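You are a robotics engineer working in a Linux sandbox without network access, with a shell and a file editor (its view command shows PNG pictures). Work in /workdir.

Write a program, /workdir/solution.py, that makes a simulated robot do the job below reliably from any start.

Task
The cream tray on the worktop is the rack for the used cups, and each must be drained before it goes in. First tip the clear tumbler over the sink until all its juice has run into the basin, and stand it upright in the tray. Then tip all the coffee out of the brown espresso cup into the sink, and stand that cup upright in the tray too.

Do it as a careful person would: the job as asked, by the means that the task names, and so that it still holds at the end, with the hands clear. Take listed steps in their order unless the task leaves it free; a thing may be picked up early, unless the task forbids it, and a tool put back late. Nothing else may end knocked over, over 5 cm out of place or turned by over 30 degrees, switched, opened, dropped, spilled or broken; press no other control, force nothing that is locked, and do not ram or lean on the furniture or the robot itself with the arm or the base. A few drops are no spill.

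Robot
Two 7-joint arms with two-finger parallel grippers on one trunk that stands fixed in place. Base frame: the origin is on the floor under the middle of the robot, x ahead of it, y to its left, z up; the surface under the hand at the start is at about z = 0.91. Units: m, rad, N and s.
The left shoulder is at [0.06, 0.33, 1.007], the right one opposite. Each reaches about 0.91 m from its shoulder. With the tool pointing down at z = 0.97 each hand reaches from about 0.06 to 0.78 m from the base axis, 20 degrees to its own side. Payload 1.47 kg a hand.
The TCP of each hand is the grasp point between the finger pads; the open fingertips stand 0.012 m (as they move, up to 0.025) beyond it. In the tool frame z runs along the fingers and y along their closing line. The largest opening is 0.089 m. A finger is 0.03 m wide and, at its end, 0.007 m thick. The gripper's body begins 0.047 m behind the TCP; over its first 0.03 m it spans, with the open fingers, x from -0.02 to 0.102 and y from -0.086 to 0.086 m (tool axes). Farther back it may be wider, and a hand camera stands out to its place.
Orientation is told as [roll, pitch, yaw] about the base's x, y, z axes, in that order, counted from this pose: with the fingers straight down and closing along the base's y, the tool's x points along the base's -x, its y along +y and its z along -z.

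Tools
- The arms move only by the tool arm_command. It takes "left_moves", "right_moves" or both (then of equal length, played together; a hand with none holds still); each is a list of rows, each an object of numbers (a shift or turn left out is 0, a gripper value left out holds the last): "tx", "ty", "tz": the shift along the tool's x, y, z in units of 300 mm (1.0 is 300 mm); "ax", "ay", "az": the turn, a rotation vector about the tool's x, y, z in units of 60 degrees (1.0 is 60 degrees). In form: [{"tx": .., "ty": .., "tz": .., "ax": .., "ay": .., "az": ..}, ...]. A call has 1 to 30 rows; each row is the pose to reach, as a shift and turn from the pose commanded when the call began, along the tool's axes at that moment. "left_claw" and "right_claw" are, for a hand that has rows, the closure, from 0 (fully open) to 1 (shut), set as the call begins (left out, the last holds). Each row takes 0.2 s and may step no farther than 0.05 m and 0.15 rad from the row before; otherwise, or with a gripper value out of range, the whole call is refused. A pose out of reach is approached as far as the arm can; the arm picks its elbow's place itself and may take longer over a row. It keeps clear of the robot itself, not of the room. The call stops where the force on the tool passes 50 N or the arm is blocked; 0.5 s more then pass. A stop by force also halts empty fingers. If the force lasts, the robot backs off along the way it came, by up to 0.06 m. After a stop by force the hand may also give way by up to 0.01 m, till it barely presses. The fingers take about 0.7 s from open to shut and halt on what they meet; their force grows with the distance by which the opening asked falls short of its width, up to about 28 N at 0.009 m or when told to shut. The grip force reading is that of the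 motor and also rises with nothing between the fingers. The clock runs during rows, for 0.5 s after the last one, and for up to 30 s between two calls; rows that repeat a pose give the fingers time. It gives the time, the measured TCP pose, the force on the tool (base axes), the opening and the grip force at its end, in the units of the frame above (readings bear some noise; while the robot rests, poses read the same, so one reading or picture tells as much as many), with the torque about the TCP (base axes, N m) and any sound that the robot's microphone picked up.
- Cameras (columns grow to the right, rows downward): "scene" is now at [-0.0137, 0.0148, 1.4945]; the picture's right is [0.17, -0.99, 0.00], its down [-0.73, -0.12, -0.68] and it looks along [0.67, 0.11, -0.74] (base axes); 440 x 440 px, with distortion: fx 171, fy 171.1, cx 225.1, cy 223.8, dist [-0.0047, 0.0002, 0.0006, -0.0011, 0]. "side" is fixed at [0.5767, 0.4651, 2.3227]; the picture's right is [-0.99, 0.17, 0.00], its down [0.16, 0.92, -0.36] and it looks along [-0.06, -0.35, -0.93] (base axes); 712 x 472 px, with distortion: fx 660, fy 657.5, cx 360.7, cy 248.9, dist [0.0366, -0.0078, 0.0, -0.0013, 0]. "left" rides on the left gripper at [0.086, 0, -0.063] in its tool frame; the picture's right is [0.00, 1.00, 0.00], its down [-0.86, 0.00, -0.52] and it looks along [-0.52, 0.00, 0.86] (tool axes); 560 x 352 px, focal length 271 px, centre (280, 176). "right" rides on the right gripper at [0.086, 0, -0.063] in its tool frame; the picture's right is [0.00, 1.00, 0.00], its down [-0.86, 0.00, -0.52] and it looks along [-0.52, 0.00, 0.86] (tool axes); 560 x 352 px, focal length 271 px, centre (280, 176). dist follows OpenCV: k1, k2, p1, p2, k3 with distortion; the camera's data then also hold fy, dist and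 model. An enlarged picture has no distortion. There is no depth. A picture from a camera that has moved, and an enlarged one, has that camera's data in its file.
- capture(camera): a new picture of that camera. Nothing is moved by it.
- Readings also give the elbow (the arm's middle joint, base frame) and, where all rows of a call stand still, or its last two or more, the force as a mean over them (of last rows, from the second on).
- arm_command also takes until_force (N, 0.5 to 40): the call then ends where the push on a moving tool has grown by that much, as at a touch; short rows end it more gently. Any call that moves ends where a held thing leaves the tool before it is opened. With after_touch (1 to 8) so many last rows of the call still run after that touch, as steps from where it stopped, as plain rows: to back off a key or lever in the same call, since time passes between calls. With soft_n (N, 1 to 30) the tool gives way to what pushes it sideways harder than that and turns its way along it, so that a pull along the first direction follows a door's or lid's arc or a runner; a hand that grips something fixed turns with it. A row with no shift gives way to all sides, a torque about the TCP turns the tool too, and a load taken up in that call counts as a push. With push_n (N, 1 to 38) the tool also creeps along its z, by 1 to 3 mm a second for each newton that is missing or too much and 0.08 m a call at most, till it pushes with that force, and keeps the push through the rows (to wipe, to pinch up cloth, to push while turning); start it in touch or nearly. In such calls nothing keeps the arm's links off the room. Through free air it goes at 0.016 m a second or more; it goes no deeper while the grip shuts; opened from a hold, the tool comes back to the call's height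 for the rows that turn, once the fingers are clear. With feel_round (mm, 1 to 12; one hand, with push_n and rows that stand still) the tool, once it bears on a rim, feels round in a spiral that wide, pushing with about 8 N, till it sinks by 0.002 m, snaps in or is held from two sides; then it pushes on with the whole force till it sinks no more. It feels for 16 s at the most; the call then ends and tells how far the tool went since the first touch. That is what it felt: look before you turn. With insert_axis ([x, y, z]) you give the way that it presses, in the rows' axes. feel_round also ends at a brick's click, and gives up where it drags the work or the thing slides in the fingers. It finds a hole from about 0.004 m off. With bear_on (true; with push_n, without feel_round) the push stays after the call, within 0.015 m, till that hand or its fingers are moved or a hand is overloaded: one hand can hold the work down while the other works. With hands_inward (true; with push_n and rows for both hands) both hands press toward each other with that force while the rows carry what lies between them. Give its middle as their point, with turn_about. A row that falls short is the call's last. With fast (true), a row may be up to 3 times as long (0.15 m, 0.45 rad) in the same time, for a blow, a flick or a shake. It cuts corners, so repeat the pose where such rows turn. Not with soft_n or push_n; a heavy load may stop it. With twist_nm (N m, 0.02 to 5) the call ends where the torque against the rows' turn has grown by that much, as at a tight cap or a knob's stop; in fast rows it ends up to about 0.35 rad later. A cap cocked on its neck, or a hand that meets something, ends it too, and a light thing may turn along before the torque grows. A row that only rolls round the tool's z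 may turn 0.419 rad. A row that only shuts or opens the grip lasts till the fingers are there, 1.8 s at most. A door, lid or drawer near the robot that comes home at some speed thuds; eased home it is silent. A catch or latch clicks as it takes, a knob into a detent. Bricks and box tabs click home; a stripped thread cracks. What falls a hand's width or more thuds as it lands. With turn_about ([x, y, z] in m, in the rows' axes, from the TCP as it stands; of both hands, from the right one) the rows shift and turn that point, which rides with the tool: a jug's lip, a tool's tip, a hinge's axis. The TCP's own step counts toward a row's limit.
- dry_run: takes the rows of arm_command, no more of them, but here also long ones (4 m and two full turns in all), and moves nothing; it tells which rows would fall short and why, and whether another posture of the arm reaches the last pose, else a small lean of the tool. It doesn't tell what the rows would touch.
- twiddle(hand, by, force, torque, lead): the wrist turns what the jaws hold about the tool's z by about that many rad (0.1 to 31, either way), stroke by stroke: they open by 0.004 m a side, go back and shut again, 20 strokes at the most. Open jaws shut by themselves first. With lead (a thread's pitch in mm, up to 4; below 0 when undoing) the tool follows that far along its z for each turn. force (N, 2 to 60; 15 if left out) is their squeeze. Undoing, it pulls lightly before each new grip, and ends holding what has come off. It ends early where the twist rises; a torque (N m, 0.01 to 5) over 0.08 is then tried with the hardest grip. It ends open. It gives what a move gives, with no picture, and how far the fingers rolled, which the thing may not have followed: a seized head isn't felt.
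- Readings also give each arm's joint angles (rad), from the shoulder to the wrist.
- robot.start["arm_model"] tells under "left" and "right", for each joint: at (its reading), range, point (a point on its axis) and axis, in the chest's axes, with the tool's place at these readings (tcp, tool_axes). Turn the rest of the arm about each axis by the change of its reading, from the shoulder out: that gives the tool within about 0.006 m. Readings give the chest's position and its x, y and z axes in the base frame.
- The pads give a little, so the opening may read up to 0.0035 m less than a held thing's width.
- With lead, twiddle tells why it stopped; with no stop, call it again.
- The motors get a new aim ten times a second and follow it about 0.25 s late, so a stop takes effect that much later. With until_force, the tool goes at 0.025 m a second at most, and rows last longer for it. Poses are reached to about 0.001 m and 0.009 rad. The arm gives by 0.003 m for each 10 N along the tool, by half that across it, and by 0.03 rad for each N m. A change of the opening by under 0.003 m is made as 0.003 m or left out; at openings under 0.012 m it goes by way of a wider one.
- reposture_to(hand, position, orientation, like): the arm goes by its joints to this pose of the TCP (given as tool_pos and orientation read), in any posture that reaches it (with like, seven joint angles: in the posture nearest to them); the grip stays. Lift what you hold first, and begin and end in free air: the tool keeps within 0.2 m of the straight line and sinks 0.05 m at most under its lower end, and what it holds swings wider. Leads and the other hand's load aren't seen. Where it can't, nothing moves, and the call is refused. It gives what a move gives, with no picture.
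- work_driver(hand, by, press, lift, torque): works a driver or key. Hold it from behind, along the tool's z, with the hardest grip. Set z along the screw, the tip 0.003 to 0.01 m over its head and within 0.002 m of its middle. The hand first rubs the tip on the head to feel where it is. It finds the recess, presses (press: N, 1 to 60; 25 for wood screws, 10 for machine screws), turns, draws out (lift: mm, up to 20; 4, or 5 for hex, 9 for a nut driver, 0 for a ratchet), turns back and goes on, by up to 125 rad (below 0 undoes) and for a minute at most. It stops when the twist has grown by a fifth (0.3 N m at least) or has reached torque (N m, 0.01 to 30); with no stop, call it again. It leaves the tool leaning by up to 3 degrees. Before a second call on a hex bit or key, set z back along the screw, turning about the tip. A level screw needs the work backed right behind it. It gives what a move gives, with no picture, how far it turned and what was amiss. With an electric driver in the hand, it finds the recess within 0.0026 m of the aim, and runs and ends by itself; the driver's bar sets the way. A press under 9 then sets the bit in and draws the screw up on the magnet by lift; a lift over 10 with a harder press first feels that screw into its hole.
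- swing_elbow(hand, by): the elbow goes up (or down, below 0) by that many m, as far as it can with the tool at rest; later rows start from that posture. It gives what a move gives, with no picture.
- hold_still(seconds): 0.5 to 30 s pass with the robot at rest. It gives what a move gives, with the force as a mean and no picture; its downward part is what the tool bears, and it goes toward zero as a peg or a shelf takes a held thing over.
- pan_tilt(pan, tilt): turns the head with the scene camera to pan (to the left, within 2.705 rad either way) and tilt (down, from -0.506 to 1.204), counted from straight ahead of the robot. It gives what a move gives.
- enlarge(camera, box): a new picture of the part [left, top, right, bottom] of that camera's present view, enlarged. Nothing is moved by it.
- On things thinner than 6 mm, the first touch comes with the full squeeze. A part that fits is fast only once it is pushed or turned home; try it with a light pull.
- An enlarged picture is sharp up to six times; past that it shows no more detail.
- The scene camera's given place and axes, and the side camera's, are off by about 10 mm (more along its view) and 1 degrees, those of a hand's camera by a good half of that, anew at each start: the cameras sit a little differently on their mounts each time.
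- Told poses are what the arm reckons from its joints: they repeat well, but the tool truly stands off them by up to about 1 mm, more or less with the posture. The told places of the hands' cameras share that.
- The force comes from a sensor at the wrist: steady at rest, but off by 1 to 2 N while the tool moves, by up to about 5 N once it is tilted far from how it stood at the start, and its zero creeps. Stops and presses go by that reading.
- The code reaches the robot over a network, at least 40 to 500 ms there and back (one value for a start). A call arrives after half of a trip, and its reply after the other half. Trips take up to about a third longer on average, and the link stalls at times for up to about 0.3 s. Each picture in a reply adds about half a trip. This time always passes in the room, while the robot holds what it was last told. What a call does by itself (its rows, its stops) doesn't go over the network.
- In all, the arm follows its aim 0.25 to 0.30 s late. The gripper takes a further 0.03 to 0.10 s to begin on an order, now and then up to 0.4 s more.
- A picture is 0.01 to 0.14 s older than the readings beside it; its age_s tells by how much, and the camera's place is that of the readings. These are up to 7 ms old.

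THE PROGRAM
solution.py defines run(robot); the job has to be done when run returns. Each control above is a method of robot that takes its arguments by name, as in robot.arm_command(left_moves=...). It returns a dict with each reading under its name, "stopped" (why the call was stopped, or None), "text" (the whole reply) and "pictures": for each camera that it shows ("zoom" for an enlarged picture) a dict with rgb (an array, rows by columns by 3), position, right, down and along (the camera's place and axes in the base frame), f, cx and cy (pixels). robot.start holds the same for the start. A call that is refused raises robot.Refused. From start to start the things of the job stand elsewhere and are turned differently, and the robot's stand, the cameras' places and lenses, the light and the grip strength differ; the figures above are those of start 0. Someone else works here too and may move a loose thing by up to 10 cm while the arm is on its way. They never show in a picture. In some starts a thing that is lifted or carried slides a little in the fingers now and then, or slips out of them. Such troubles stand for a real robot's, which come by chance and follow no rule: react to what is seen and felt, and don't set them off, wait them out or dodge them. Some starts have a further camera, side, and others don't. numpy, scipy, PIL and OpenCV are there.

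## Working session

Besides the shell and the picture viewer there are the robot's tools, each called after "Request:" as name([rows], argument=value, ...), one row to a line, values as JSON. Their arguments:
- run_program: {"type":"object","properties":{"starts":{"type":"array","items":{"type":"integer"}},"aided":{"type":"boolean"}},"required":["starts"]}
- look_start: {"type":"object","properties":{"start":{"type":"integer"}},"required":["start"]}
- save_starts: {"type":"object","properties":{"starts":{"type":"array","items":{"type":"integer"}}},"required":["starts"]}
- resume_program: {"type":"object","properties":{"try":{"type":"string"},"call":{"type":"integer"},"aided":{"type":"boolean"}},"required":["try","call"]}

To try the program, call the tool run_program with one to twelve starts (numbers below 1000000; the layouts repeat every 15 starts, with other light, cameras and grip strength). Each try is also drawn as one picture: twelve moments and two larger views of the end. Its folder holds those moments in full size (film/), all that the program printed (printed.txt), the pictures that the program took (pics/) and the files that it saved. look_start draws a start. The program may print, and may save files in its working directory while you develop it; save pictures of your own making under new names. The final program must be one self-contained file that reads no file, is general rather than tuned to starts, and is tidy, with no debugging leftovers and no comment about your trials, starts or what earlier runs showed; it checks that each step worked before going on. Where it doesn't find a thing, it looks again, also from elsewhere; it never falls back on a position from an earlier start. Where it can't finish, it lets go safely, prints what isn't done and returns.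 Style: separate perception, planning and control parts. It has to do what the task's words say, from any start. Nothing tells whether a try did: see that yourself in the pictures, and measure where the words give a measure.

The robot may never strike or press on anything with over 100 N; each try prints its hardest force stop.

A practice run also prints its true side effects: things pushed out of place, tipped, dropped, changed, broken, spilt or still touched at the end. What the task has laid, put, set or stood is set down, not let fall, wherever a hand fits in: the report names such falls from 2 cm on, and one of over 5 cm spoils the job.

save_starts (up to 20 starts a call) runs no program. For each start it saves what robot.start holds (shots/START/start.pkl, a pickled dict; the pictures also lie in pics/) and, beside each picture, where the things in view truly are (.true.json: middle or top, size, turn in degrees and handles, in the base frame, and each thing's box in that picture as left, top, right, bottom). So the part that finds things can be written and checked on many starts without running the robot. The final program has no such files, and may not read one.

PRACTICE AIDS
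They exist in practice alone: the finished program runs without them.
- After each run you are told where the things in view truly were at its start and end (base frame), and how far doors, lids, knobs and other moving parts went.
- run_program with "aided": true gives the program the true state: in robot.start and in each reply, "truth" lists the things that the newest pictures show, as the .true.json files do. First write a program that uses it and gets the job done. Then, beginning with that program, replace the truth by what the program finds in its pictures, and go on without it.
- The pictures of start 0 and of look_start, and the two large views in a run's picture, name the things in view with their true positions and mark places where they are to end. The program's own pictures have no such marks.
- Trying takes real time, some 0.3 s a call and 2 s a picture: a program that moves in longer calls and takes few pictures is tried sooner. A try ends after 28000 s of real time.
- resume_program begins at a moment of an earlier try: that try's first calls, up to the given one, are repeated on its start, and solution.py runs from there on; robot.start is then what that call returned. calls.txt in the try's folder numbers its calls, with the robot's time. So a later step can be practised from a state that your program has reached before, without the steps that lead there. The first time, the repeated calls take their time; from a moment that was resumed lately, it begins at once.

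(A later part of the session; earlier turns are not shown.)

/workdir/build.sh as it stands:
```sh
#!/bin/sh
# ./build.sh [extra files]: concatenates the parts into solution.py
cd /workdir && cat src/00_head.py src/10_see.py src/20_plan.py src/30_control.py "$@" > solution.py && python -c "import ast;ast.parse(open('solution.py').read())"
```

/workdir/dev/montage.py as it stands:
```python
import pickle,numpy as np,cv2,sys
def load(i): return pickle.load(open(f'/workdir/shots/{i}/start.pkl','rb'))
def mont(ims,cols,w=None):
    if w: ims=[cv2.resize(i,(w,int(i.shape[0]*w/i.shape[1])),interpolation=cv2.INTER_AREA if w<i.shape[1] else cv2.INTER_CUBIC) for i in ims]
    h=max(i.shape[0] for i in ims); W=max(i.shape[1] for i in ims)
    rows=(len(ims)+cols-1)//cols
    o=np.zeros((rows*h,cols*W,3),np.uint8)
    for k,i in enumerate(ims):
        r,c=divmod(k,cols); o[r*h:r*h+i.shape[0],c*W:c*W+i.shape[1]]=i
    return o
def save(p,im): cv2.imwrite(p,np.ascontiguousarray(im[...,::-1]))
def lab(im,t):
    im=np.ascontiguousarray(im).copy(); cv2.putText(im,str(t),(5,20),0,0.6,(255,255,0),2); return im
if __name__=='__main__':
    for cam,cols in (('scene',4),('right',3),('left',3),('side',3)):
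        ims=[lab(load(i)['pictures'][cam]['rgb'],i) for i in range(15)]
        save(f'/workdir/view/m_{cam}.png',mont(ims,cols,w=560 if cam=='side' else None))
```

Request:
run_program(starts=[13,7,10], aided=true)

```text
start 13: the program ran to its end; ended at 314 s after 172 calls; force stops 0; side effects: none; picture: runs/024_start13/film.png
truly, at the start (base frame, m): tumbler middle [0.448, -0.253, 0.956], turned -161.0 degrees; sink bowl middle [0.684, 0.35, 0.752], turned -90.0 degrees; bread tray middle [0.74, -0.038, 0.932], turned -94.0 degrees; espresso cup middle [0.424, 0.015, 0.939], turned -163.0 degrees; espresso cup middle [0.396, -0.361, 0.939], turned 90.0 degrees
truly, at the end (base frame, m): tumbler middle [0.746, 0.019, 0.962], turned -127.0 degrees; sink bowl middle [0.684, 0.35, 0.752], turned -90.0 degrees; bread tray middle [0.74, -0.038, 0.932], turned -94.0 degrees; espresso cup middle [0.727, -0.104, 0.944], turned -149.0 degrees; espresso cup middle [0.396, -0.361, 0.939], turned 90.0 degrees; kettle lid middle [0.721, -0.485, 1.125], turned to -0.0 degrees (shut 0.0, open 82.0); kettle middle [0.72, -0.513, 1.024], turned -90.0 degrees; kettle switch middle [0.623, -0.537, 0.948], turned to 0.0 degrees (shut 0.0, open 14.0); kettle base middle [0.72, -0.482, 0.921], turned -90.0 degrees
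truly, parts that move: kettle lid turns from 0 (shut) to 82 (open) degrees: -0 at the start, -0 to -0 on the way, -0 at the end; kettle switch turns from 0 (shut) to 14 (open) degrees: 0 at the start, 0 to 0 on the way, 0 at the end; top drawer slides from 0 (shut) to 475 (open) mm: 0 at the start, 0 to 0 on the way, 0 at the end; second drawer slides from 0 (shut) to 475 (open) mm: 0 at the start, 0 to 0 on the way, 0 at the end; soap dispenser pump slides from 0 (shut) to 13 (open) mm: -0 at the start, -0 to -0 on the way, -0 at the end; tap spout turns from 0 (shut) to 60 (open) degrees: 0 at the start, 0 to 0 on the way, 0 at the end; tap lever turns from 0 (shut) to 40 (open) degrees: -0 at the start, -0 to -0 on the way, -0 at the end
Trying again: the tumbler slid in the fingers.
release, footing 0.060
release, footing 0.106
Trying again: the espresso cup slid in the fingers.
release, footing 0.070
Trying again: the espresso cup slid in the fingers.
release, footing 0.150
release, footing 0.227

start 7: the program ran to its end; ended at 304 s after 196 calls; force stops 0; side effects: none; picture: runs/024_start7/film.png
truly, at the start (base frame, m): tumbler middle [0.452, -0.213, 0.956], turned 128.0 degrees; sink bowl middle [0.634, 0.3, 0.752], turned -90.0 degrees; bread tray middle [0.641, -0.093, 0.932], turned -92.0 degrees; espresso cup middle [0.367, -0.066, 0.939], turned -85.0 degrees; espresso cup middle [0.42, -0.36, 0.939], turned 90.0 degrees
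truly, at the end (base frame, m): tumbler middle [0.645, -0.037, 0.962], turned -179.0 degrees; sink bowl middle [0.634, 0.3, 0.752], turned -90.0 degrees; bread tray middle [0.641, -0.093, 0.932], turned -92.0 degrees; espresso cup middle [0.634, -0.167, 0.944], turned -121.0 degrees; espresso cup middle [0.42, -0.36, 0.939], turned 90.0 degrees; soap dispenser pump middle [0.84, -0.04, 1.068], slid to -0.0 (shut 0.0, open 0.013); kettle middle [0.67, -0.563, 1.024], turned -90.0 degrees
truly, parts that move: kettle lid turns from 0 (shut) to 82 (open) degrees: -0 at the start, -0 to -0 on the way, -0 at the end; soap dispenser pump slides from 0 (shut) to 13 (open) mm: -0 at the start, -0 to -0 on the way, -0 at the end; top drawer slides from 0 (shut) to 475 (open) mm: 0 at the start, 0 to 0 on the way, 0 at the end; kettle switch turns from 0 (shut) to 14 (open) degrees: 0 at the start, 0 to 0 on the way, 0 at the end; second drawer slides from 0 (shut) to 475 (open) mm: 0 at the start, 0 to 0 on the way, 0 at the end; tap spout turns from 0 (shut) to 60 (open) degrees: 0 at the start, 0 to 0 on the way, 0 at the end; tap lever turns from 0 (shut) to 40 (open) degrees: -0 at the start, -0 to -0 on the way, -0 at the end
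Trying again: the tumbler slid in the fingers.
release, footing 0.060
Trying again: the tumbler slid in the fingers.
release, footing 0.066
release, footing 0.103
Trying again: the espresso cup slid in the fingers.
release, footing 0.072
Trying again: the espresso cup slid in the fingers.
release, footing 0.138
release, footing 0.225

start 10: the program ran to its end; ended at 197 s after 138 calls; force stops 0; side effects: none; picture: runs/024_start10/film.png
truly, at the start (base frame, m): tumbler middle [0.359, -0.087, 0.956], turned -172.0 degrees; sink bowl middle [0.633, 0.25, 0.752], turned -90.0 degrees; bread tray middle [0.754, -0.31, 0.93], turned 177.0 degrees; espresso cup middle [0.471, -0.181, 0.939], turned 40.0 degrees; espresso cup middle [0.463, -0.461, 0.939], turned 90.0 degrees
truly, at the end (base frame, m): tumbler middle [0.814, -0.312, 0.96], turned 168.0 degrees; sink bowl middle [0.633, 0.25, 0.752], turned -90.0 degrees; bread tray middle [0.754, -0.31, 0.93], turned 177.0 degrees; espresso cup middle [0.701, -0.301, 0.943], turned 29.0 degrees; espresso cup middle [0.463, -0.461, 0.939], turned 90.0 degrees; soap dispenser pump middle [0.84, -0.09, 1.068], slid to -0.0 (shut 0.0, open 0.013); kettle lid middle [0.671, -0.585, 1.125], turned to -0.0 degrees (shut 0.0, open 82.0); soap dispenser middle [0.84, -0.1, 0.978], turned -90.0 degrees
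truly, parts that move: soap dispenser pump slides from 0 (shut) to 13 (open) mm: -0 at the start, -0 to -0 on the way, -0 at the end; kettle lid turns from 0 (shut) to 82 (open) degrees: -0 at the start, -0 to -0 on the way, -0 at the end; tap lever turns from 0 (shut) to 40 (open) degrees: -0 at the start, -0 to -0 on the way, -0 at the end; tap spout turns from 0 (shut) to 60 (open) degrees: 0 at the start, 0 to 0 on the way, 0 at the end; top drawer slides from 0 (shut) to 475 (open) mm: 0 at the start, 0 to 0 on the way, 0 at the end; kettle switch turns from 0 (shut) to 14 (open) degrees: 0 at the start, 0 to 0 on the way, 0 at the end; second drawer slides from 0 (shut) to 475 (open) mm: 0 at the start, 0 to 0 on the way, 0 at the end
Trying again: the tumbler slid in the fingers.
release, footing 0.081
release, footing 0.340
Trying again: the espresso cup slid in the fingers.
release, footing 0.069
release, footing 0.332
```

View /workdir/view/sheet.png

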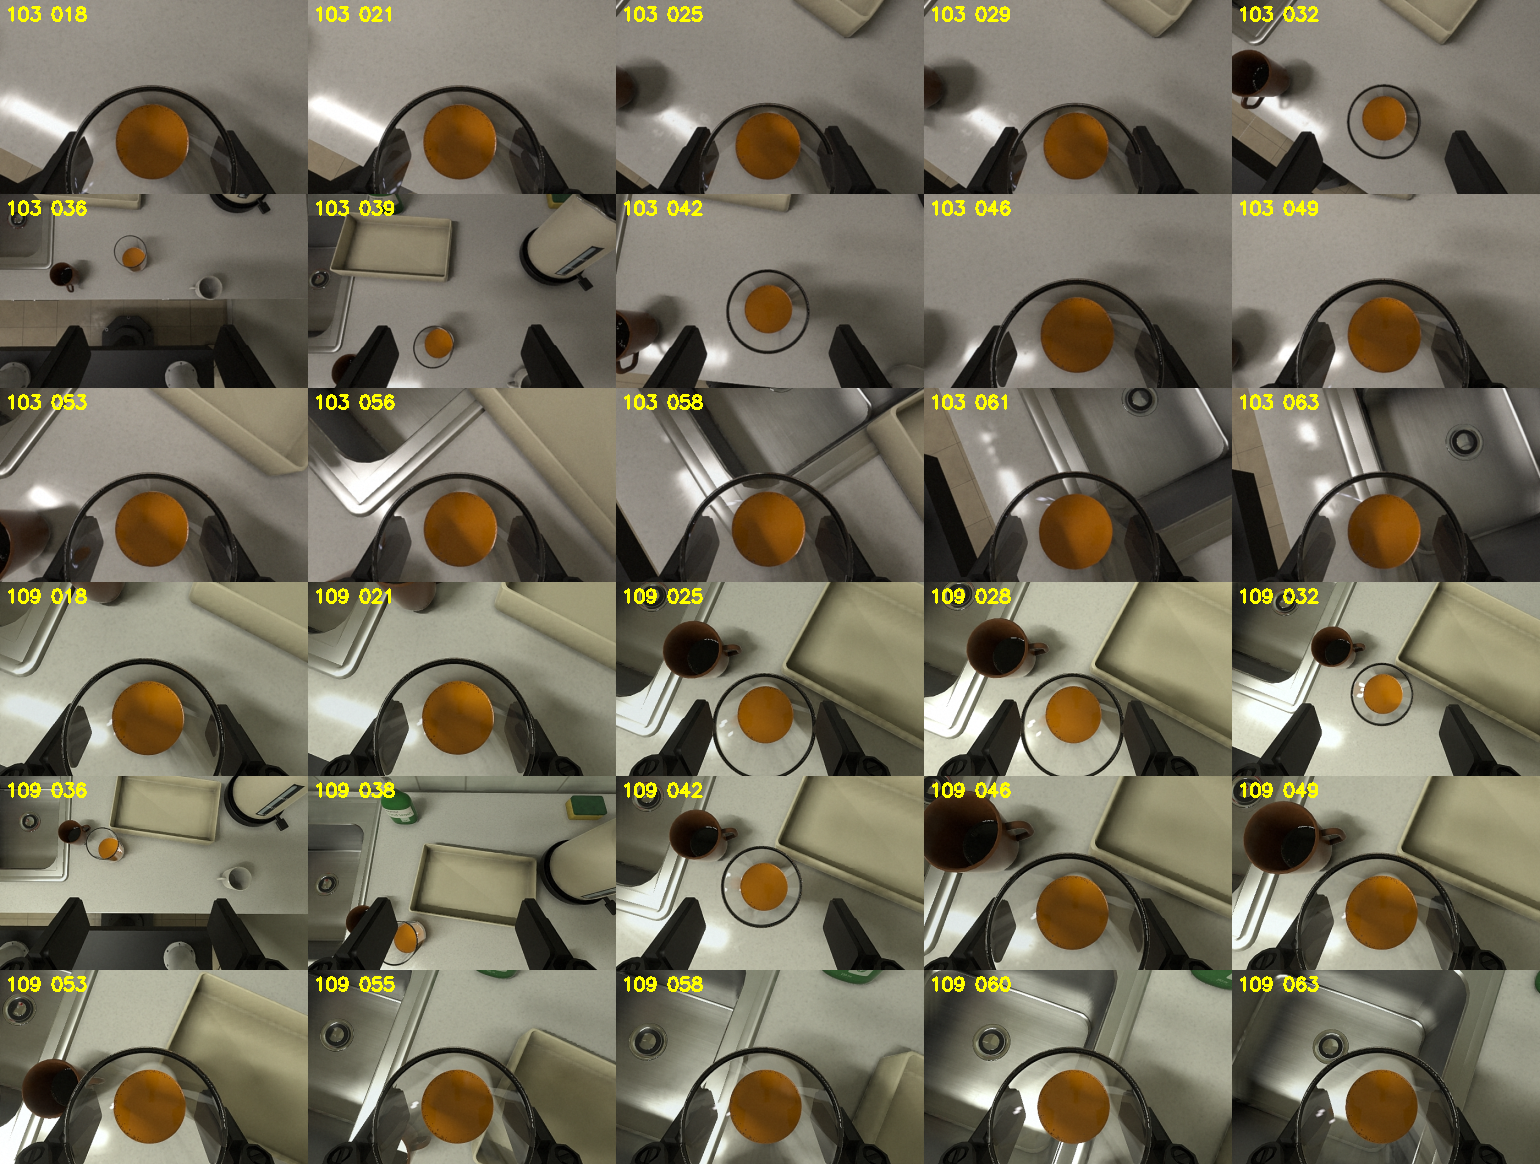

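```bash
cd /workdir; ./build.sh; cmp solution.py dev/solution_022.py && echo same; cd dev; python - <<'E'
from montage import *
import glob,cv2
ims=[]
for r,sl in (('024_start13',slice(-27,-12)),('024_start7',slice(-27,-12))):
    for f in sorted(glob.glob(f'/workdir/runs/{r}/pics/*_right.png'))[sl]:
        ims.append(lab(cv2.resize(cv2.imread(f)[...,::-1],(308,194),interpolation=cv2.INTER_AREA),r[-2:]+' '+f.split('/')[-1][:3]))
save('/workdir/view/sheet.png',mont(ims,5))
E
```

```text
same
```

View /workdir/view/sheet.png

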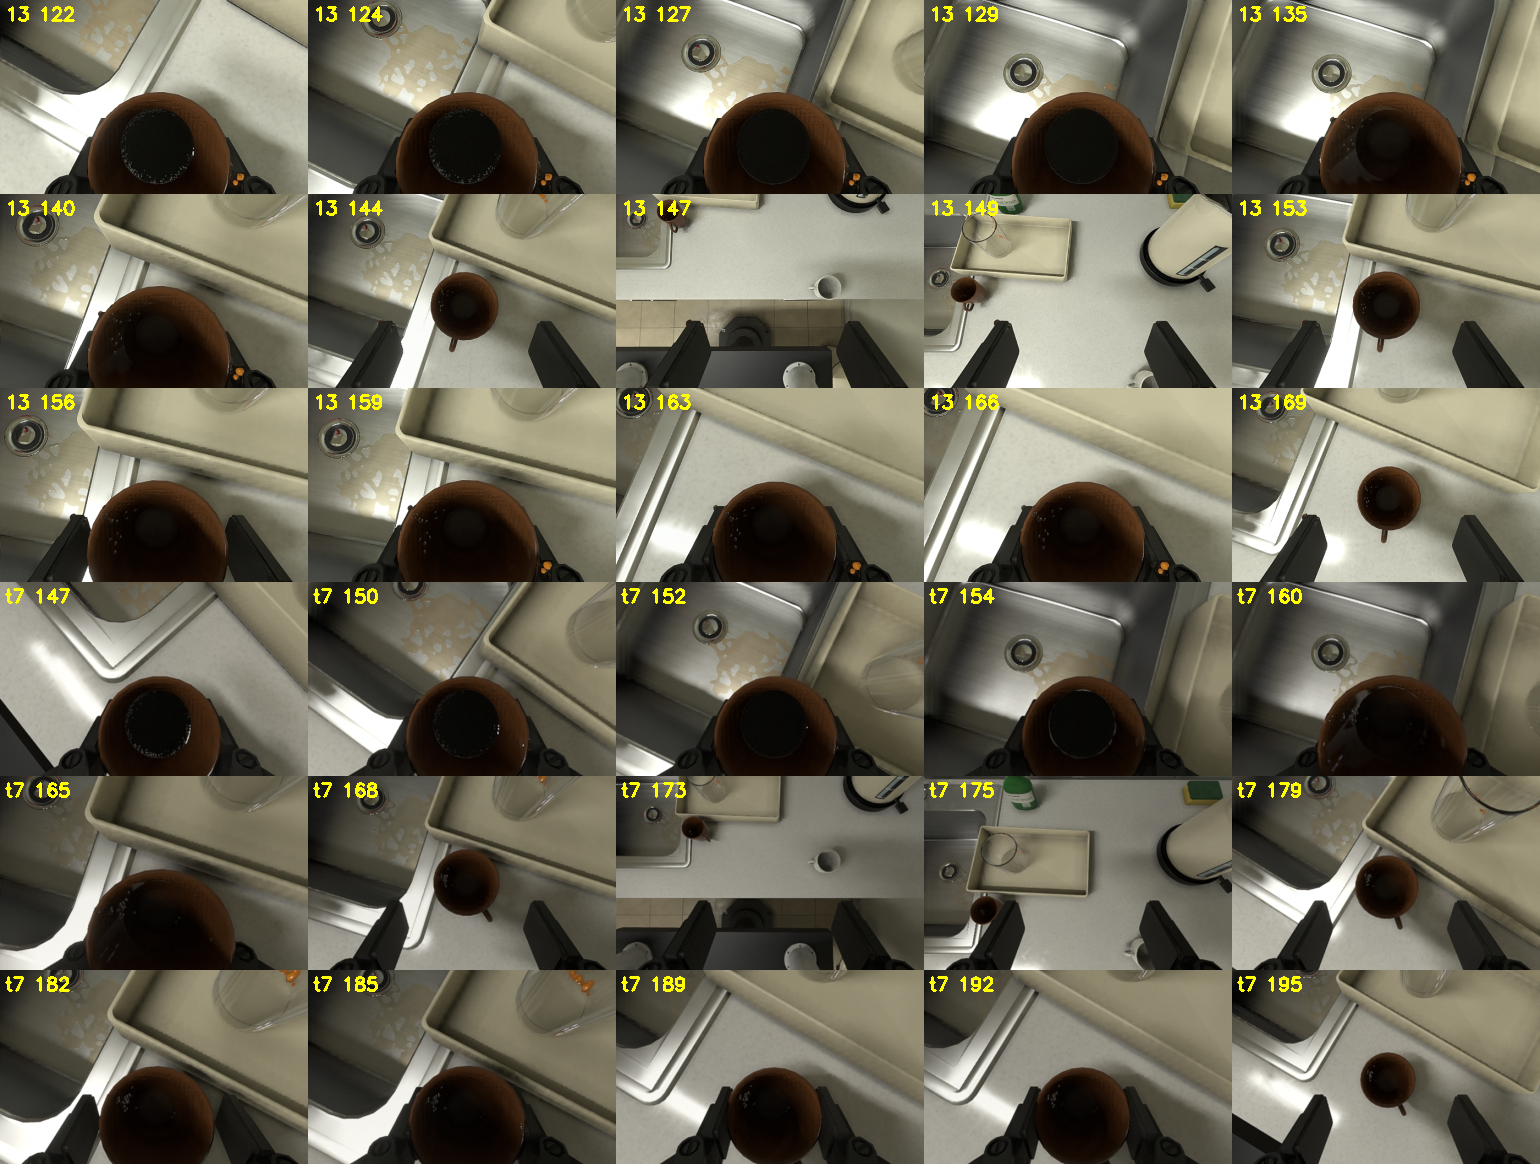

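Request:
run_program(starts=[124,125,126,5007,20408,77709,131410,250016,399992,612348,800009,987645])

```text
start 124: the program ran to its end; ended at 226 s after 148 calls; force stops 0; side effects: none; picture: runs/025_start124/film.png
truly, at the start (base frame, m): tumbler middle [0.373, -0.104, 0.956], turned -142.0 degrees; sink bowl middle [0.584, 0.3, 0.752], turned -90.0 degrees; bread tray middle [0.579, -0.258, 0.93], turned 82.0 degrees; espresso cup middle [0.496, -0.009, 0.939], turned -61.0 degrees; espresso cup middle [0.37, -0.442, 0.939], turned 90.0 degrees
truly, at the end (base frame, m): tumbler middle [0.585, -0.198, 0.96], turned -140.0 degrees; sink bowl middle [0.584, 0.3, 0.752], turned -90.0 degrees; bread tray middle [0.579, -0.258, 0.93], turned 82.0 degrees; espresso cup middle [0.58, -0.322, 0.943], turned -26.0 degrees; kettle lid middle [0.621, -0.535, 1.125], turned to -0.0 degrees (shut 0.0, open 82.0); soap dispenser pump middle [0.79, -0.04, 1.068], slid to -0.0 (shut 0.0, open 0.013); espresso cup middle [0.37, -0.442, 0.939], turned 90.0 degrees; soap dispenser middle [0.79, -0.05, 0.978], turned -90.0 degrees; kettle middle [0.62, -0.563, 1.024], turned -90.0 degrees; kettle base middle [0.62, -0.532, 0.921], turned -90.0 degrees
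truly, parts that move: kettle lid turns from 0 (shut) to 82 (open) degrees: -0 at the start, -0 to -0 on the way, -0 at the end; soap dispenser pump slides from 0 (shut) to 13 (open) mm: -0 at the start, -0 to -0 on the way, -0 at the end; top drawer slides from 0 (shut) to 475 (open) mm: 0 at the start, 0 to 0 on the way, 0 at the end; tap lever turns from 0 (shut) to 40 (open) degrees: -0 at the start, -0 to -0 on the way, -0 at the end; tap spout turns from 0 (shut) to 60 (open) degrees: 0 at the start, 0 to 0 on the way, 0 at the end; kettle switch turns from 0 (shut) to 14 (open) degrees: 0 at the start, 0 to 0 on the way, 0 at the end; second drawer slides from 0 (shut) to 475 (open) mm: 0 at the start, 0 to 0 on the way, 0 at the end
Trying again: the tumbler slid in the fingers.
Trying again: the espresso cup slid in the fingers.

start 125: the program ran to its end; ended at 185 s after 116 calls; force stops 0; side effects: none; picture: runs/025_start125/film.png
truly, at the start (base frame, m): tumbler middle [0.511, -0.482, 0.956], turned 92.0 degrees; sink bowl middle [0.633, 0.3, 0.752], turned -90.0 degrees; bread tray middle [0.754, -0.251, 0.93], turned -9.0 degrees; espresso cup middle [0.534, -0.013, 0.939], turned 66.0 degrees; espresso cup middle [0.42, -0.454, 0.939], turned 90.0 degrees; kettle switch middle [0.574, -0.587, 0.948], turned to 0.0 degrees (shut 0.0, open 14.0); kettle lid middle [0.671, -0.535, 1.125], turned to -0.0 degrees (shut 0.0, open 82.0); kettle middle [0.67, -0.563, 1.024], turned -90.0 degrees
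truly, at the end (base frame, m): tumbler middle [0.808, -0.259, 0.96], turned 95.0 degrees; sink bowl middle [0.633, 0.3, 0.752], turned -90.0 degrees; bread tray middle [0.754, -0.251, 0.93], turned -9.0 degrees; espresso cup middle [0.684, -0.236, 0.943], turned 15.0 degrees; kettle lid middle [0.671, -0.535, 1.125], turned to -0.0 degrees (shut 0.0, open 82.0); espresso cup middle [0.42, -0.454, 0.939], turned 90.0 degrees; soap dispenser pump middle [0.84, -0.04, 1.068], slid to -0.0 (shut 0.0, open 0.013); kettle middle [0.67, -0.563, 1.024], turned -90.0 degrees
truly, parts that move: kettle switch turns from 0 (shut) to 14 (open) degrees: 0 at the start, 0 to 0 on the way, 0 at the end; kettle lid turns from 0 (shut) to 82 (open) degrees: -0 at the start, -0 to -0 on the way, -0 at the end; soap dispenser pump slides from 0 (shut) to 13 (open) mm: -0 at the start, -0 to -0 on the way, -0 at the end; top drawer slides from 0 (shut) to 475 (open) mm: 0 at the start, 0 to 0 on the way, 0 at the end; second drawer slides from 0 (shut) to 475 (open) mm: 0 at the start, 0 to 0 on the way, 0 at the end; tap lever turns from 0 (shut) to 40 (open) degrees: -0 at the start, -0 to -0 on the way, -0 at the end; tap spout turns from 0 (shut) to 60 (open) degrees: 0 at the start, 0 to 0 on the way, 0 at the end

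start 126: the program ran to its end; ended at 153 s after 101 calls; force stops 0; side effects: none; picture: runs/025_start126/film.png
truly, at the start (base frame, m): tumbler middle [0.422, -0.334, 0.956], turned -28.0 degrees; sink bowl middle [0.633, 0.3, 0.752], turned -90.0 degrees; bread tray middle [0.667, -0.225, 0.93], turned -12.0 degrees; espresso cup middle [0.467, -0.029, 0.939], turned -72.0 degrees; espresso cup middle [0.42, -0.464, 0.939], turned 90.0 degrees
truly, at the end (base frame, m): tumbler middle [0.723, -0.236, 0.96], turned -17.0 degrees; sink bowl middle [0.633, 0.3, 0.752], turned -90.0 degrees; bread tray middle [0.667, -0.225, 0.93], turned -12.0 degrees; espresso cup middle [0.605, -0.219, 0.943], turned -124.0 degrees; kettle lid middle [0.671, -0.535, 1.125], turned to -0.0 degrees (shut 0.0, open 82.0); espresso cup middle [0.42, -0.464, 0.939], turned 90.0 degrees; soap dispenser pump middle [0.84, -0.04, 1.068], slid to -0.0 (shut 0.0, open 0.013); kettle middle [0.67, -0.563, 1.024], turned -90.0 degrees
truly, parts that move: kettle lid turns from 0 (shut) to 82 (open) degrees: -0 at the start, -0 to -0 on the way, -0 at the end; soap dispenser pump slides from 0 (shut) to 13 (open) mm: -0 at the start, -0 to -0 on the way, -0 at the end; top drawer slides from 0 (shut) to 475 (open) mm: 0 at the start, 0 to 0 on the way, 0 at the end; kettle switch turns from 0 (shut) to 14 (open) degrees: 0 at the start, 0 to 0 on the way, 0 at the end; second drawer slides from 0 (shut) to 475 (open) mm: 0 at the start, 0 to 0 on the way, 0 at the end; tap lever turns from 0 (shut) to 40 (open) degrees: -0 at the start, -0 to -0 on the way, -0 at the end; tap spout turns from 0 (shut) to 60 (open) degrees: 0 at the start, 0 to 0 on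 the way, 0 at the end

start 5007: the program ran to its end; ended at 204 s after 110 calls; force stops 0; side effects: none; picture: runs/025_start5007/film.png
truly, at the start (base frame, m): tumbler middle [0.364, -0.096, 0.956], turned -29.0 degrees; sink bowl middle [0.634, 0.35, 0.752], turned -90.0 degrees; bread tray middle [0.768, -0.263, 0.93], turned -170.0 degrees; espresso cup middle [0.59, 0.027, 0.939], turned -58.0 degrees; espresso cup middle [0.502, -0.361, 0.939], turned 90.0 degrees
truly, at the end (base frame, m): tumbler middle [0.827, -0.252, 0.96], turned -66.0 degrees; sink bowl middle [0.634, 0.35, 0.752], turned -90.0 degrees; bread tray middle [0.768, -0.263, 0.93], turned -170.0 degrees; espresso cup middle [0.714, -0.28, 0.943], turned -42.0 degrees; espresso cup middle [0.502, -0.361, 0.939], turned 90.0 degrees; kettle lid middle [0.671, -0.485, 1.125], turned to -0.0 degrees (shut 0.0, open 82.0); kettle middle [0.67, -0.513, 1.024], turned -90.0 degrees; kettle switch middle [0.573, -0.537, 0.948], turned to 0.0 degrees (shut 0.0, open 14.0); kettle base middle [0.67, -0.482, 0.921], turned -90.0 degrees; soap dispenser pump middle [0.84, 0.01, 1.068], slid to -0.0 (shut 0.0, open 0.013)
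truly, parts that move: kettle lid turns from 0 (shut) to 82 (open) degrees: -0 at the start, -0 to -0 on the way, -0 at the end; kettle switch turns from 0 (shut) to 14 (open) degrees: 0 at the start, 0 to 0 on the way, 0 at the end; soap dispenser pump slides from 0 (shut) to 13 (open) mm: -0 at the start, -0 to -0 on the way, -0 at the end; top drawer slides from 0 (shut) to 475 (open) mm: 0 at the start, 0 to 0 on the way, 0 at the end; tap lever turns from 0 (shut) to 40 (open) degrees: -0 at the start, -0 to -0 on the way, -0 at the end; tap spout turns from 0 (shut) to 60 (open) degrees: 0 at the start, 0 to 0 on the way, 0 at the end; second drawer slides from 0 (shut) to 475 (open) mm: 0 at the start, 0 to 0 on the way, 0 at the end

start 20408: the program ran to its end; ended at 180 s after 103 calls; force stops 0; side effects: none; picture: runs/025_start20408/film.png
truly, at the start (base frame, m): tumbler middle [0.413, -0.205, 0.956], turned 99.0 degrees; sink bowl middle [0.683, 0.3, 0.752], turned -90.0 degrees; bread tray middle [0.743, -0.218, 0.93], turned 1.0 degrees; espresso cup middle [0.467, -0.1, 0.939], turned 99.0 degrees; espresso cup middle [0.47, -0.353, 0.939], turned 90.0 degrees
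truly, at the end (base frame, m): tumbler middle [0.803, -0.219, 0.96], turned 103.0 degrees; sink bowl middle [0.683, 0.3, 0.752], turned -90.0 degrees; bread tray middle [0.743, -0.218, 0.93], turned 1.0 degrees; espresso cup middle [0.691, -0.216, 0.943], turned 29.0 degrees; espresso cup middle [0.47, -0.353, 0.939], turned 90.0 degrees
truly, parts that move: kettle lid turns from 0 (shut) to 82 (open) degrees: -0 at the start, -0 to -0 on the way, -0 at the end; top drawer slides from 0 (shut) to 475 (open) mm: 0 at the start, 0 to 0 on the way, 0 at the end; kettle switch turns from 0 (shut) to 14 (open) degrees: 0 at the start, 0 to 0 on the way, 0 at the end; second drawer slides from 0 (shut) to 475 (open) mm: 0 at the start, 0 to 0 on the way, 0 at the end; soap dispenser pump slides from 0 (shut) to 13 (open) mm: -0 at the start, -0 to -0 on the way, -0 at the end; tap lever turns from 0 (shut) to 40 (open) degrees: -0 at the start, -0 to -0 on the way, -0 at the end; tap spout turns from 0 (shut) to 60 (open) degrees: 0 at the start, 0 to 0 on the way, 0 at the end

start 77709: the program ran to its end; ended at 148 s after 101 calls; force stops 0; side effects: none; picture: runs/025_start77709/film.png
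truly, at the start (base frame, m): tumbler middle [0.505, -0.138, 0.956], turned 53.0 degrees; sink bowl middle [0.634, 0.35, 0.752], turned -90.0 degrees; bread tray middle [0.696, -0.15, 0.93], turned 90.0 degrees; espresso cup middle [0.531, -0.025, 0.939], turned 24.0 degrees; espresso cup middle [0.486, -0.361, 0.939], turned 90.0 degrees
truly, at the end (base frame, m): tumbler middle [0.698, -0.089, 0.96], turned 68.0 degrees; sink bowl middle [0.634, 0.35, 0.752], turned -90.0 degrees; bread tray middle [0.696, -0.15, 0.93], turned 90.0 degrees; espresso cup middle [0.703, -0.205, 0.943], turned 42.0 degrees; espresso cup middle [0.486, -0.361, 0.939], turned 90.0 degrees; kettle lid middle [0.671, -0.485, 1.125], turned to -0.0 degrees (shut 0.0, open 82.0); kettle middle [0.67, -0.513, 1.024], turned -90.0 degrees; kettle switch middle [0.573, -0.537, 0.948], turned to 0.0 degrees (shut 0.0, open 14.0); kettle base middle [0.67, -0.482, 0.921], turned -90.0 degrees; soap dispenser pump middle [0.84, 0.01, 1.068], slid to -0.0 (shut 0.0, open 0.013)
truly, parts that move: kettle lid turns from 0 (shut) to 82 (open) degrees: -0 at the start, -0 to -0 on the way, -0 at the end; kettle switch turns from 0 (shut) to 14 (open) degrees: 0 at the start, 0 to 0 on the way, 0 at the end; soap dispenser pump slides from 0 (shut) to 13 (open) mm: -0 at the start, -0 to -0 on the way, -0 at the end; top drawer slides from 0 (shut) to 475 (open) mm: 0 at the start, 0 to 0 on the way, 0 at the end; second drawer slides from 0 (shut) to 475 (open) mm: 0 at the start, 0 to 0 on the way, 0 at the end; tap lever turns from 0 (shut) to 40 (open) degrees: -0 at the start, -0 to -0 on the way, -0 at the end; tap spout turns from 0 (shut) to 60 (open) degrees: 0 at the start, 0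 to 0 on the way, 0 at the end

start 131410: the program ran to its end; ended at 168 s after 101 calls; force stops 0; side effects: none; picture: runs/025_start131410/film.png
truly, at the start (base frame, m): tumbler middle [0.359, -0.087, 0.956], turned -172.0 degrees; sink bowl middle [0.633, 0.25, 0.752], turned -90.0 degrees; bread tray middle [0.754, -0.31, 0.93], turned 177.0 degrees; espresso cup middle [0.471, -0.181, 0.939], turned 40.0 degrees; espresso cup middle [0.463, -0.461, 0.939], turned 90.0 degrees; tap spout middle [0.789, 0.25, 1.182], turned to 0.0 degrees (shut 0.0, open 60.0)
truly, at the end (base frame, m): tumbler middle [0.813, -0.314, 0.96], turned 165.0 degrees; sink bowl middle [0.633, 0.25, 0.752], turned -90.0 degrees; bread tray middle [0.754, -0.31, 0.93], turned 177.0 degrees; espresso cup middle [0.702, -0.303, 0.943], turned 28.0 degrees; espresso cup middle [0.463, -0.461, 0.939], turned 90.0 degrees; soap dispenser pump middle [0.84, -0.09, 1.068], slid to -0.0 (shut 0.0, open 0.013); kettle lid middle [0.671, -0.585, 1.125], turned to -0.0 degrees (shut 0.0, open 82.0); soap dispenser middle [0.84, -0.1, 0.978], turned -90.0 degrees
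truly, parts that move: tap spout turns from 0 (shut) to 60 (open) degrees: 0 at the start, 0 to 0 on the way, 0 at the end; soap dispenser pump slides from 0 (shut) to 13 (open) mm: -0 at the start, -0 to -0 on the way, -0 at the end; kettle lid turns from 0 (shut) to 82 (open) degrees: -0 at the start, -0 to -0 on the way, -0 at the end; tap lever turns from 0 (shut) to 40 (open) degrees: -0 at the start, -0 to -0 on the way, -0 at the end; top drawer slides from 0 (shut) to 475 (open) mm: 0 at the start, 0 to 0 on the way, 0 at the end; kettle switch turns from 0 (shut) to 14 (open) degrees: 0 at the start, 0 to 0 on the way, 0 at the end; second drawer slides from 0 (shut) to 475 (open) mm: 0 at the start, 0 to 0 on the way, 0 at the end

start 250016: the program ran to its end; ended at 168 s after 100 calls; force stops 0; side effects: none; picture: runs/025_start250016/film.png
truly, at the start (base frame, m): tumbler middle [0.404, -0.202, 0.956], turned -109.0 degrees; sink bowl middle [0.633, 0.35, 0.752], turned -90.0 degrees; bread tray middle [0.737, -0.194, 0.93], turned 18.0 degrees; espresso cup middle [0.403, -0.055, 0.939], turned -3.0 degrees; espresso cup middle [0.42, -0.429, 0.939], turned 90.0 degrees
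truly, at the end (base frame, m): tumbler middle [0.796, -0.174, 0.96], turned -107.0 degrees; sink bowl middle [0.633, 0.35, 0.752], turned -90.0 degrees; bread tray middle [0.737, -0.194, 0.93], turned 18.0 degrees; espresso cup middle [0.691, -0.212, 0.943], turned -6.0 degrees; kettle lid middle [0.671, -0.485, 1.125], turned to -0.0 degrees (shut 0.0, open 82.0); espresso cup middle [0.42, -0.429, 0.939], turned 90.0 degrees; kettle middle [0.67, -0.513, 1.024], turned -90.0 degrees; kettle switch middle [0.574, -0.537, 0.948], turned to 0.0 degrees (shut 0.0, open 14.0); kettle base middle [0.67, -0.482, 0.921], turned -90.0 degrees; soap dispenser pump middle [0.84, 0.01, 1.068], slid to -0.0 (shut 0.0, open 0.013)
truly, parts that move: kettle lid turns from 0 (shut) to 82 (open) degrees: -0 at the start, -0 to -0 on the way, -0 at the end; kettle switch turns from 0 (shut) to 14 (open) degrees: 0 at the start, 0 to 0 on the way, 0 at the end; soap dispenser pump slides from 0 (shut) to 13 (open) mm: -0 at the start, -0 to -0 on the way, -0 at the end; top drawer slides from 0 (shut) to 475 (open) mm: 0 at the start, 0 to 0 on the way, 0 at the end; second drawer slides from 0 (shut) to 475 (open) mm: 0 at the start, 0 to 0 on the way, 0 at the end; tap lever turns from 0 (shut) to 40 (open) degrees: -0 at the start, -0 to -0 on the way, -0 at the end; tap spout turns from 0 (shut) to 60 (open) degrees: 0 at the start, 0 to 0 on the way, 0 at the end

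start 399992: the program ran to its end; ended at 188 s after 106 calls; force stops 0; side effects: none; picture: runs/025_start399992/film.png
truly, at the start (base frame, m): tumbler middle [0.403, -0.235, 0.956], turned 114.0 degrees; sink bowl middle [0.634, 0.3, 0.752], turned -90.0 degrees; bread tray middle [0.625, -0.103, 0.932], turned -108.0 degrees; espresso cup middle [0.378, -0.063, 0.939], turned -131.0 degrees; espresso cup middle [0.357, -0.411, 0.939], turned 90.0 degrees
truly, at the end (base frame, m): tumbler middle [0.638, -0.047, 0.962], turned 129.0 degrees; sink bowl middle [0.634, 0.3, 0.752], turned -90.0 degrees; bread tray middle [0.625, -0.103, 0.932], turned -108.0 degrees; espresso cup middle [0.61, -0.165, 0.944], turned -127.0 degrees; espresso cup middle [0.357, -0.411, 0.939], turned 90.0 degrees; soap dispenser pump middle [0.84, -0.04, 1.068], slid to -0.0 (shut 0.0, open 0.013); kettle middle [0.67, -0.563, 1.024], turned -90.0 degrees
truly, parts that move: kettle lid turns from 0 (shut) to 82 (open) degrees: -0 at the start, -0 to -0 on the way, -0 at the end; soap dispenser pump slides from 0 (shut) to 13 (open) mm: -0 at the start, -0 to -0 on the way, -0 at the end; top drawer slides from 0 (shut) to 475 (open) mm: 0 at the start, 0 to 0 on the way, 0 at the end; kettle switch turns from 0 (shut) to 14 (open) degrees: 0 at the start, 0 to 0 on the way, 0 at the end; second drawer slides from 0 (shut) to 475 (open) mm: 0 at the start, 0 to 0 on the way, 0 at the end; tap lever turns from 0 (shut) to 40 (open) degrees: -0 at the start, -0 to -0 on the way, -0 at the end; tap spout turns from 0 (shut) to 60 (open) degrees: 0 at the start, 0 to 0 on the way, 0 at the end

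start 612348: the program ran to its end; ended at 166 s after 99 calls; force stops 0; side effects: none; picture: runs/025_start612348/film.png
truly, at the start (base frame, m): tumbler middle [0.381, -0.2, 0.956], turned -102.0 degrees; sink bowl middle [0.633, 0.35, 0.752], turned -90.0 degrees; bread tray middle [0.624, -0.104, 0.93], turned 37.0 degrees; espresso cup middle [0.386, -0.024, 0.939], turned -111.0 degrees; espresso cup middle [0.345, -0.361, 0.939], turned 90.0 degrees
truly, at the end (base frame, m): tumbler middle [0.671, -0.066, 0.96], turned -91.0 degrees; sink bowl middle [0.633, 0.35, 0.752], turned -90.0 degrees; bread tray middle [0.624, -0.104, 0.93], turned 37.0 degrees; espresso cup middle [0.569, -0.15, 0.943], turned -120.0 degrees; kettle lid middle [0.671, -0.485, 1.125], turned to -0.0 degrees (shut 0.0, open 82.0); espresso cup middle [0.345, -0.361, 0.939], turned 90.0 degrees; kettle middle [0.67, -0.513, 1.024], turned -90.0 degrees; kettle switch middle [0.574, -0.537, 0.948], turned to 0.0 degrees (shut 0.0, open 14.0); kettle base middle [0.67, -0.482, 0.921], turned -90.0 degrees; soap dispenser pump middle [0.84, 0.01, 1.068], slid to -0.0 (shut 0.0, open 0.013)
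truly, parts that move: kettle lid turns from 0 (shut) to 82 (open) degrees: -0 at the start, -0 to -0 on the way, -0 at the end; kettle switch turns from 0 (shut) to 14 (open) degrees: 0 at the start, 0 to 0 on the way, 0 at the end; soap dispenser pump slides from 0 (shut) to 13 (open) mm: -0 at the start, -0 to -0 on the way, -0 at the end; top drawer slides from 0 (shut) to 475 (open) mm: 0 at the start, 0 to 0 on the way, 0 at the end; second drawer slides from 0 (shut) to 475 (open) mm: 0 at the start, 0 to 0 on the way, 0 at the end; tap lever turns from 0 (shut) to 40 (open) degrees: -0 at the start, -0 to -0 on the way, -0 at the end; tap spout turns from 0 (shut) to 60 (open) degrees: 0 at the start, 0 to 0 on the way, 0 at the end

start 800009: the program ran to its end; ended at 174 s after 100 calls; force stops 0; side effects: none; picture: runs/025_start800009/film.png
truly, at the start (base frame, m): tumbler middle [0.509, -0.159, 0.956], turned 54.0 degrees; sink bowl middle [0.633, 0.3, 0.752], turned -90.0 degrees; bread tray middle [0.767, -0.29, 0.93], turned 166.0 degrees; espresso cup middle [0.441, -0.033, 0.939], turned -140.0 degrees; espresso cup middle [0.475, -0.411, 0.939], turned 90.0 degrees
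truly, at the end (base frame, m): tumbler middle [0.827, -0.303, 0.96], turned 31.0 degrees; sink bowl middle [0.633, 0.3, 0.752], turned -90.0 degrees; bread tray middle [0.767, -0.29, 0.93], turned 166.0 degrees; espresso cup middle [0.699, -0.275, 0.943], turned -176.0 degrees; espresso cup middle [0.475, -0.411, 0.939], turned 90.0 degrees; kettle lid middle [0.671, -0.535, 1.125], turned to -0.0 degrees (shut 0.0, open 82.0); soap dispenser pump middle [0.84, -0.04, 1.068], slid to -0.0 (shut 0.0, open 0.013); kettle middle [0.67, -0.563, 1.024], turned -90.0 degrees
truly, parts that move: kettle lid turns from 0 (shut) to 82 (open) degrees: -0 at the start, -0 to -0 on the way, -0 at the end; soap dispenser pump slides from 0 (shut) to 13 (open) mm: -0 at the start, -0 to -0 on the way, -0 at the end; top drawer slides from 0 (shut) to 475 (open) mm: 0 at the start, 0 to 0 on the way, 0 at the end; kettle switch turns from 0 (shut) to 14 (open) degrees: 0 at the start, 0 to 0 on the way, 0 at the end; second drawer slides from 0 (shut) to 475 (open) mm: 0 at the start, 0 to 0 on the way, 0 at the end; tap lever turns from 0 (shut) to 40 (open) degrees: -0 at the start, -0 to -0 on the way, -0 at the end; tap spout turns from 0 (shut) to 60 (open) degrees: 0 at the start, 0 to 0 on the way, 0 at the end

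start 987645: the program ran to its end; ended at 183 s after 118 calls; force stops 0; side effects: none; picture: runs/025_start987645/film.png
truly, at the start (base frame, m): tumbler middle [0.383, -0.214, 0.956], turned -18.0 degrees; sink bowl middle [0.583, 0.3, 0.752], turned -90.0 degrees; bread tray middle [0.692, -0.204, 0.93], turned 0.0 degrees; espresso cup middle [0.398, -0.002, 0.939], turned 170.0 degrees; espresso cup middle [0.339, -0.411, 0.939], turned 90.0 degrees; tap spout middle [0.739, 0.3, 1.182], turned to 0.0 degrees (shut 0.0, open 60.0); kettle lid middle [0.621, -0.535, 1.125], turned to -0.0 degrees (shut 0.0, open 82.0)
truly, at the end (base frame, m): tumbler middle [0.753, -0.205, 0.96], turned -13.0 degrees; sink bowl middle [0.583, 0.3, 0.752], turned -90.0 degrees; bread tray middle [0.692, -0.204, 0.93], turned 0.0 degrees; espresso cup middle [0.398, -0.002, 0.939], turned 170.0 degrees; espresso cup middle [0.339, -0.411, 0.939], turned 90.0 degrees
truly, parts that move: tap spout turns from 0 (shut) to 60 (open) degrees: 0 at the start, 0 to 0 on the way, 0 at the end; kettle lid turns from 0 (shut) to 82 (open) degrees: -0 at the start, -0 to -0 on the way, -0 at the end; soap dispenser pump slides from 0 (shut) to 13 (open) mm: -0 at the start, -0 to -0 on the way, -0 at the end; top drawer slides from 0 (shut) to 475 (open) mm: 0 at the start, 0 to 0 on the way, 0 at the end; kettle switch turns from 0 (shut) to 14 (open) degrees: 0 at the start, 0 to 0 on the way, 0 at the end; second drawer slides from 0 (shut) to 475 (open) mm: 0 at the start, 0 to 0 on the way, 0 at the end; tap lever turns from 0 (shut) to 40 (open) degrees: -0 at the start, -0 to -0 on the way, -0 at the end
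Trying again: no way was found.
Trying again: no way was found.
Trying again: no way was found.
Trying again: no way was found.
Trying again: no way was found.
Trying again: no way was found.
Trying again: no way was found.
Trying again: no way was found.
Trying again: no way was found.
Trying again: no way was found.
Trying again: no way was found.
Trying again: no way was found.
Trying again: no way was found.
Stopped: too many attempts failed.
Not done: the espresso cup is not drained.
Not done: the espresso cup was not seen standing in the tray.
```

```bash
cd /workdir/dev; sed -n '44,72p' ../runs/025_start987645/calls.txt | tr '\n' ';'; ls ../runs/025_start987645/pics/*right.png | xargs -n1 basename | cut -c1-3 | tr '\n' ' '; python - <<'E'
from montage import *
import glob,cv2
fs=sorted(glob.glob('/workdir/runs/025_start987645/pics/*_right.png'))
ims=[lab(cv2.resize(cv2.imread(f)[...,::-1],(420,264),interpolation=cv2.INTER_AREA),f.split('/')[-1][:3]) for f in fs[1:4]+fs[17:23]]
save('/workdir/view/sheet.png',mont(ims,3))
E
```

```text
44 76.6 s capture;45 79.3 s arm_command;46 79.6 s capture;47 83.9 s arm_command;48 84.2 s capture;49 86.4 s arm_command;50 88.4 s arm_command;51 88.7 s capture;52 92.6 s arm_command;53 93.6 s arm_command;54 93.9 s capture;55 96.5 s arm_command;56 96.8 s capture;57 99.5 s arm_command;58 100.5 s arm_command;59 100.8 s capture;60 103.4 s arm_command;61 103.6 s capture;62 106.3 s arm_command;63 107.3 s arm_command;64 107.6 s capture;65 110.1 s arm_command;66 110.4 s capture;67 113.1 s arm_command;68 114.1 s arm_command;69 114.4 s capture;70 117.0 s arm_command;71 117.2 s capture;72 119.9 s arm_command;000 008 010 014 018 021 025 027 030 032 035 042 045 048 050 053 055 058 060 064 068 070 074 076 080 082 086 088 092 094 098 100 104 106 110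 112 115 118 121 123 127 129 132 135 139 141 
```

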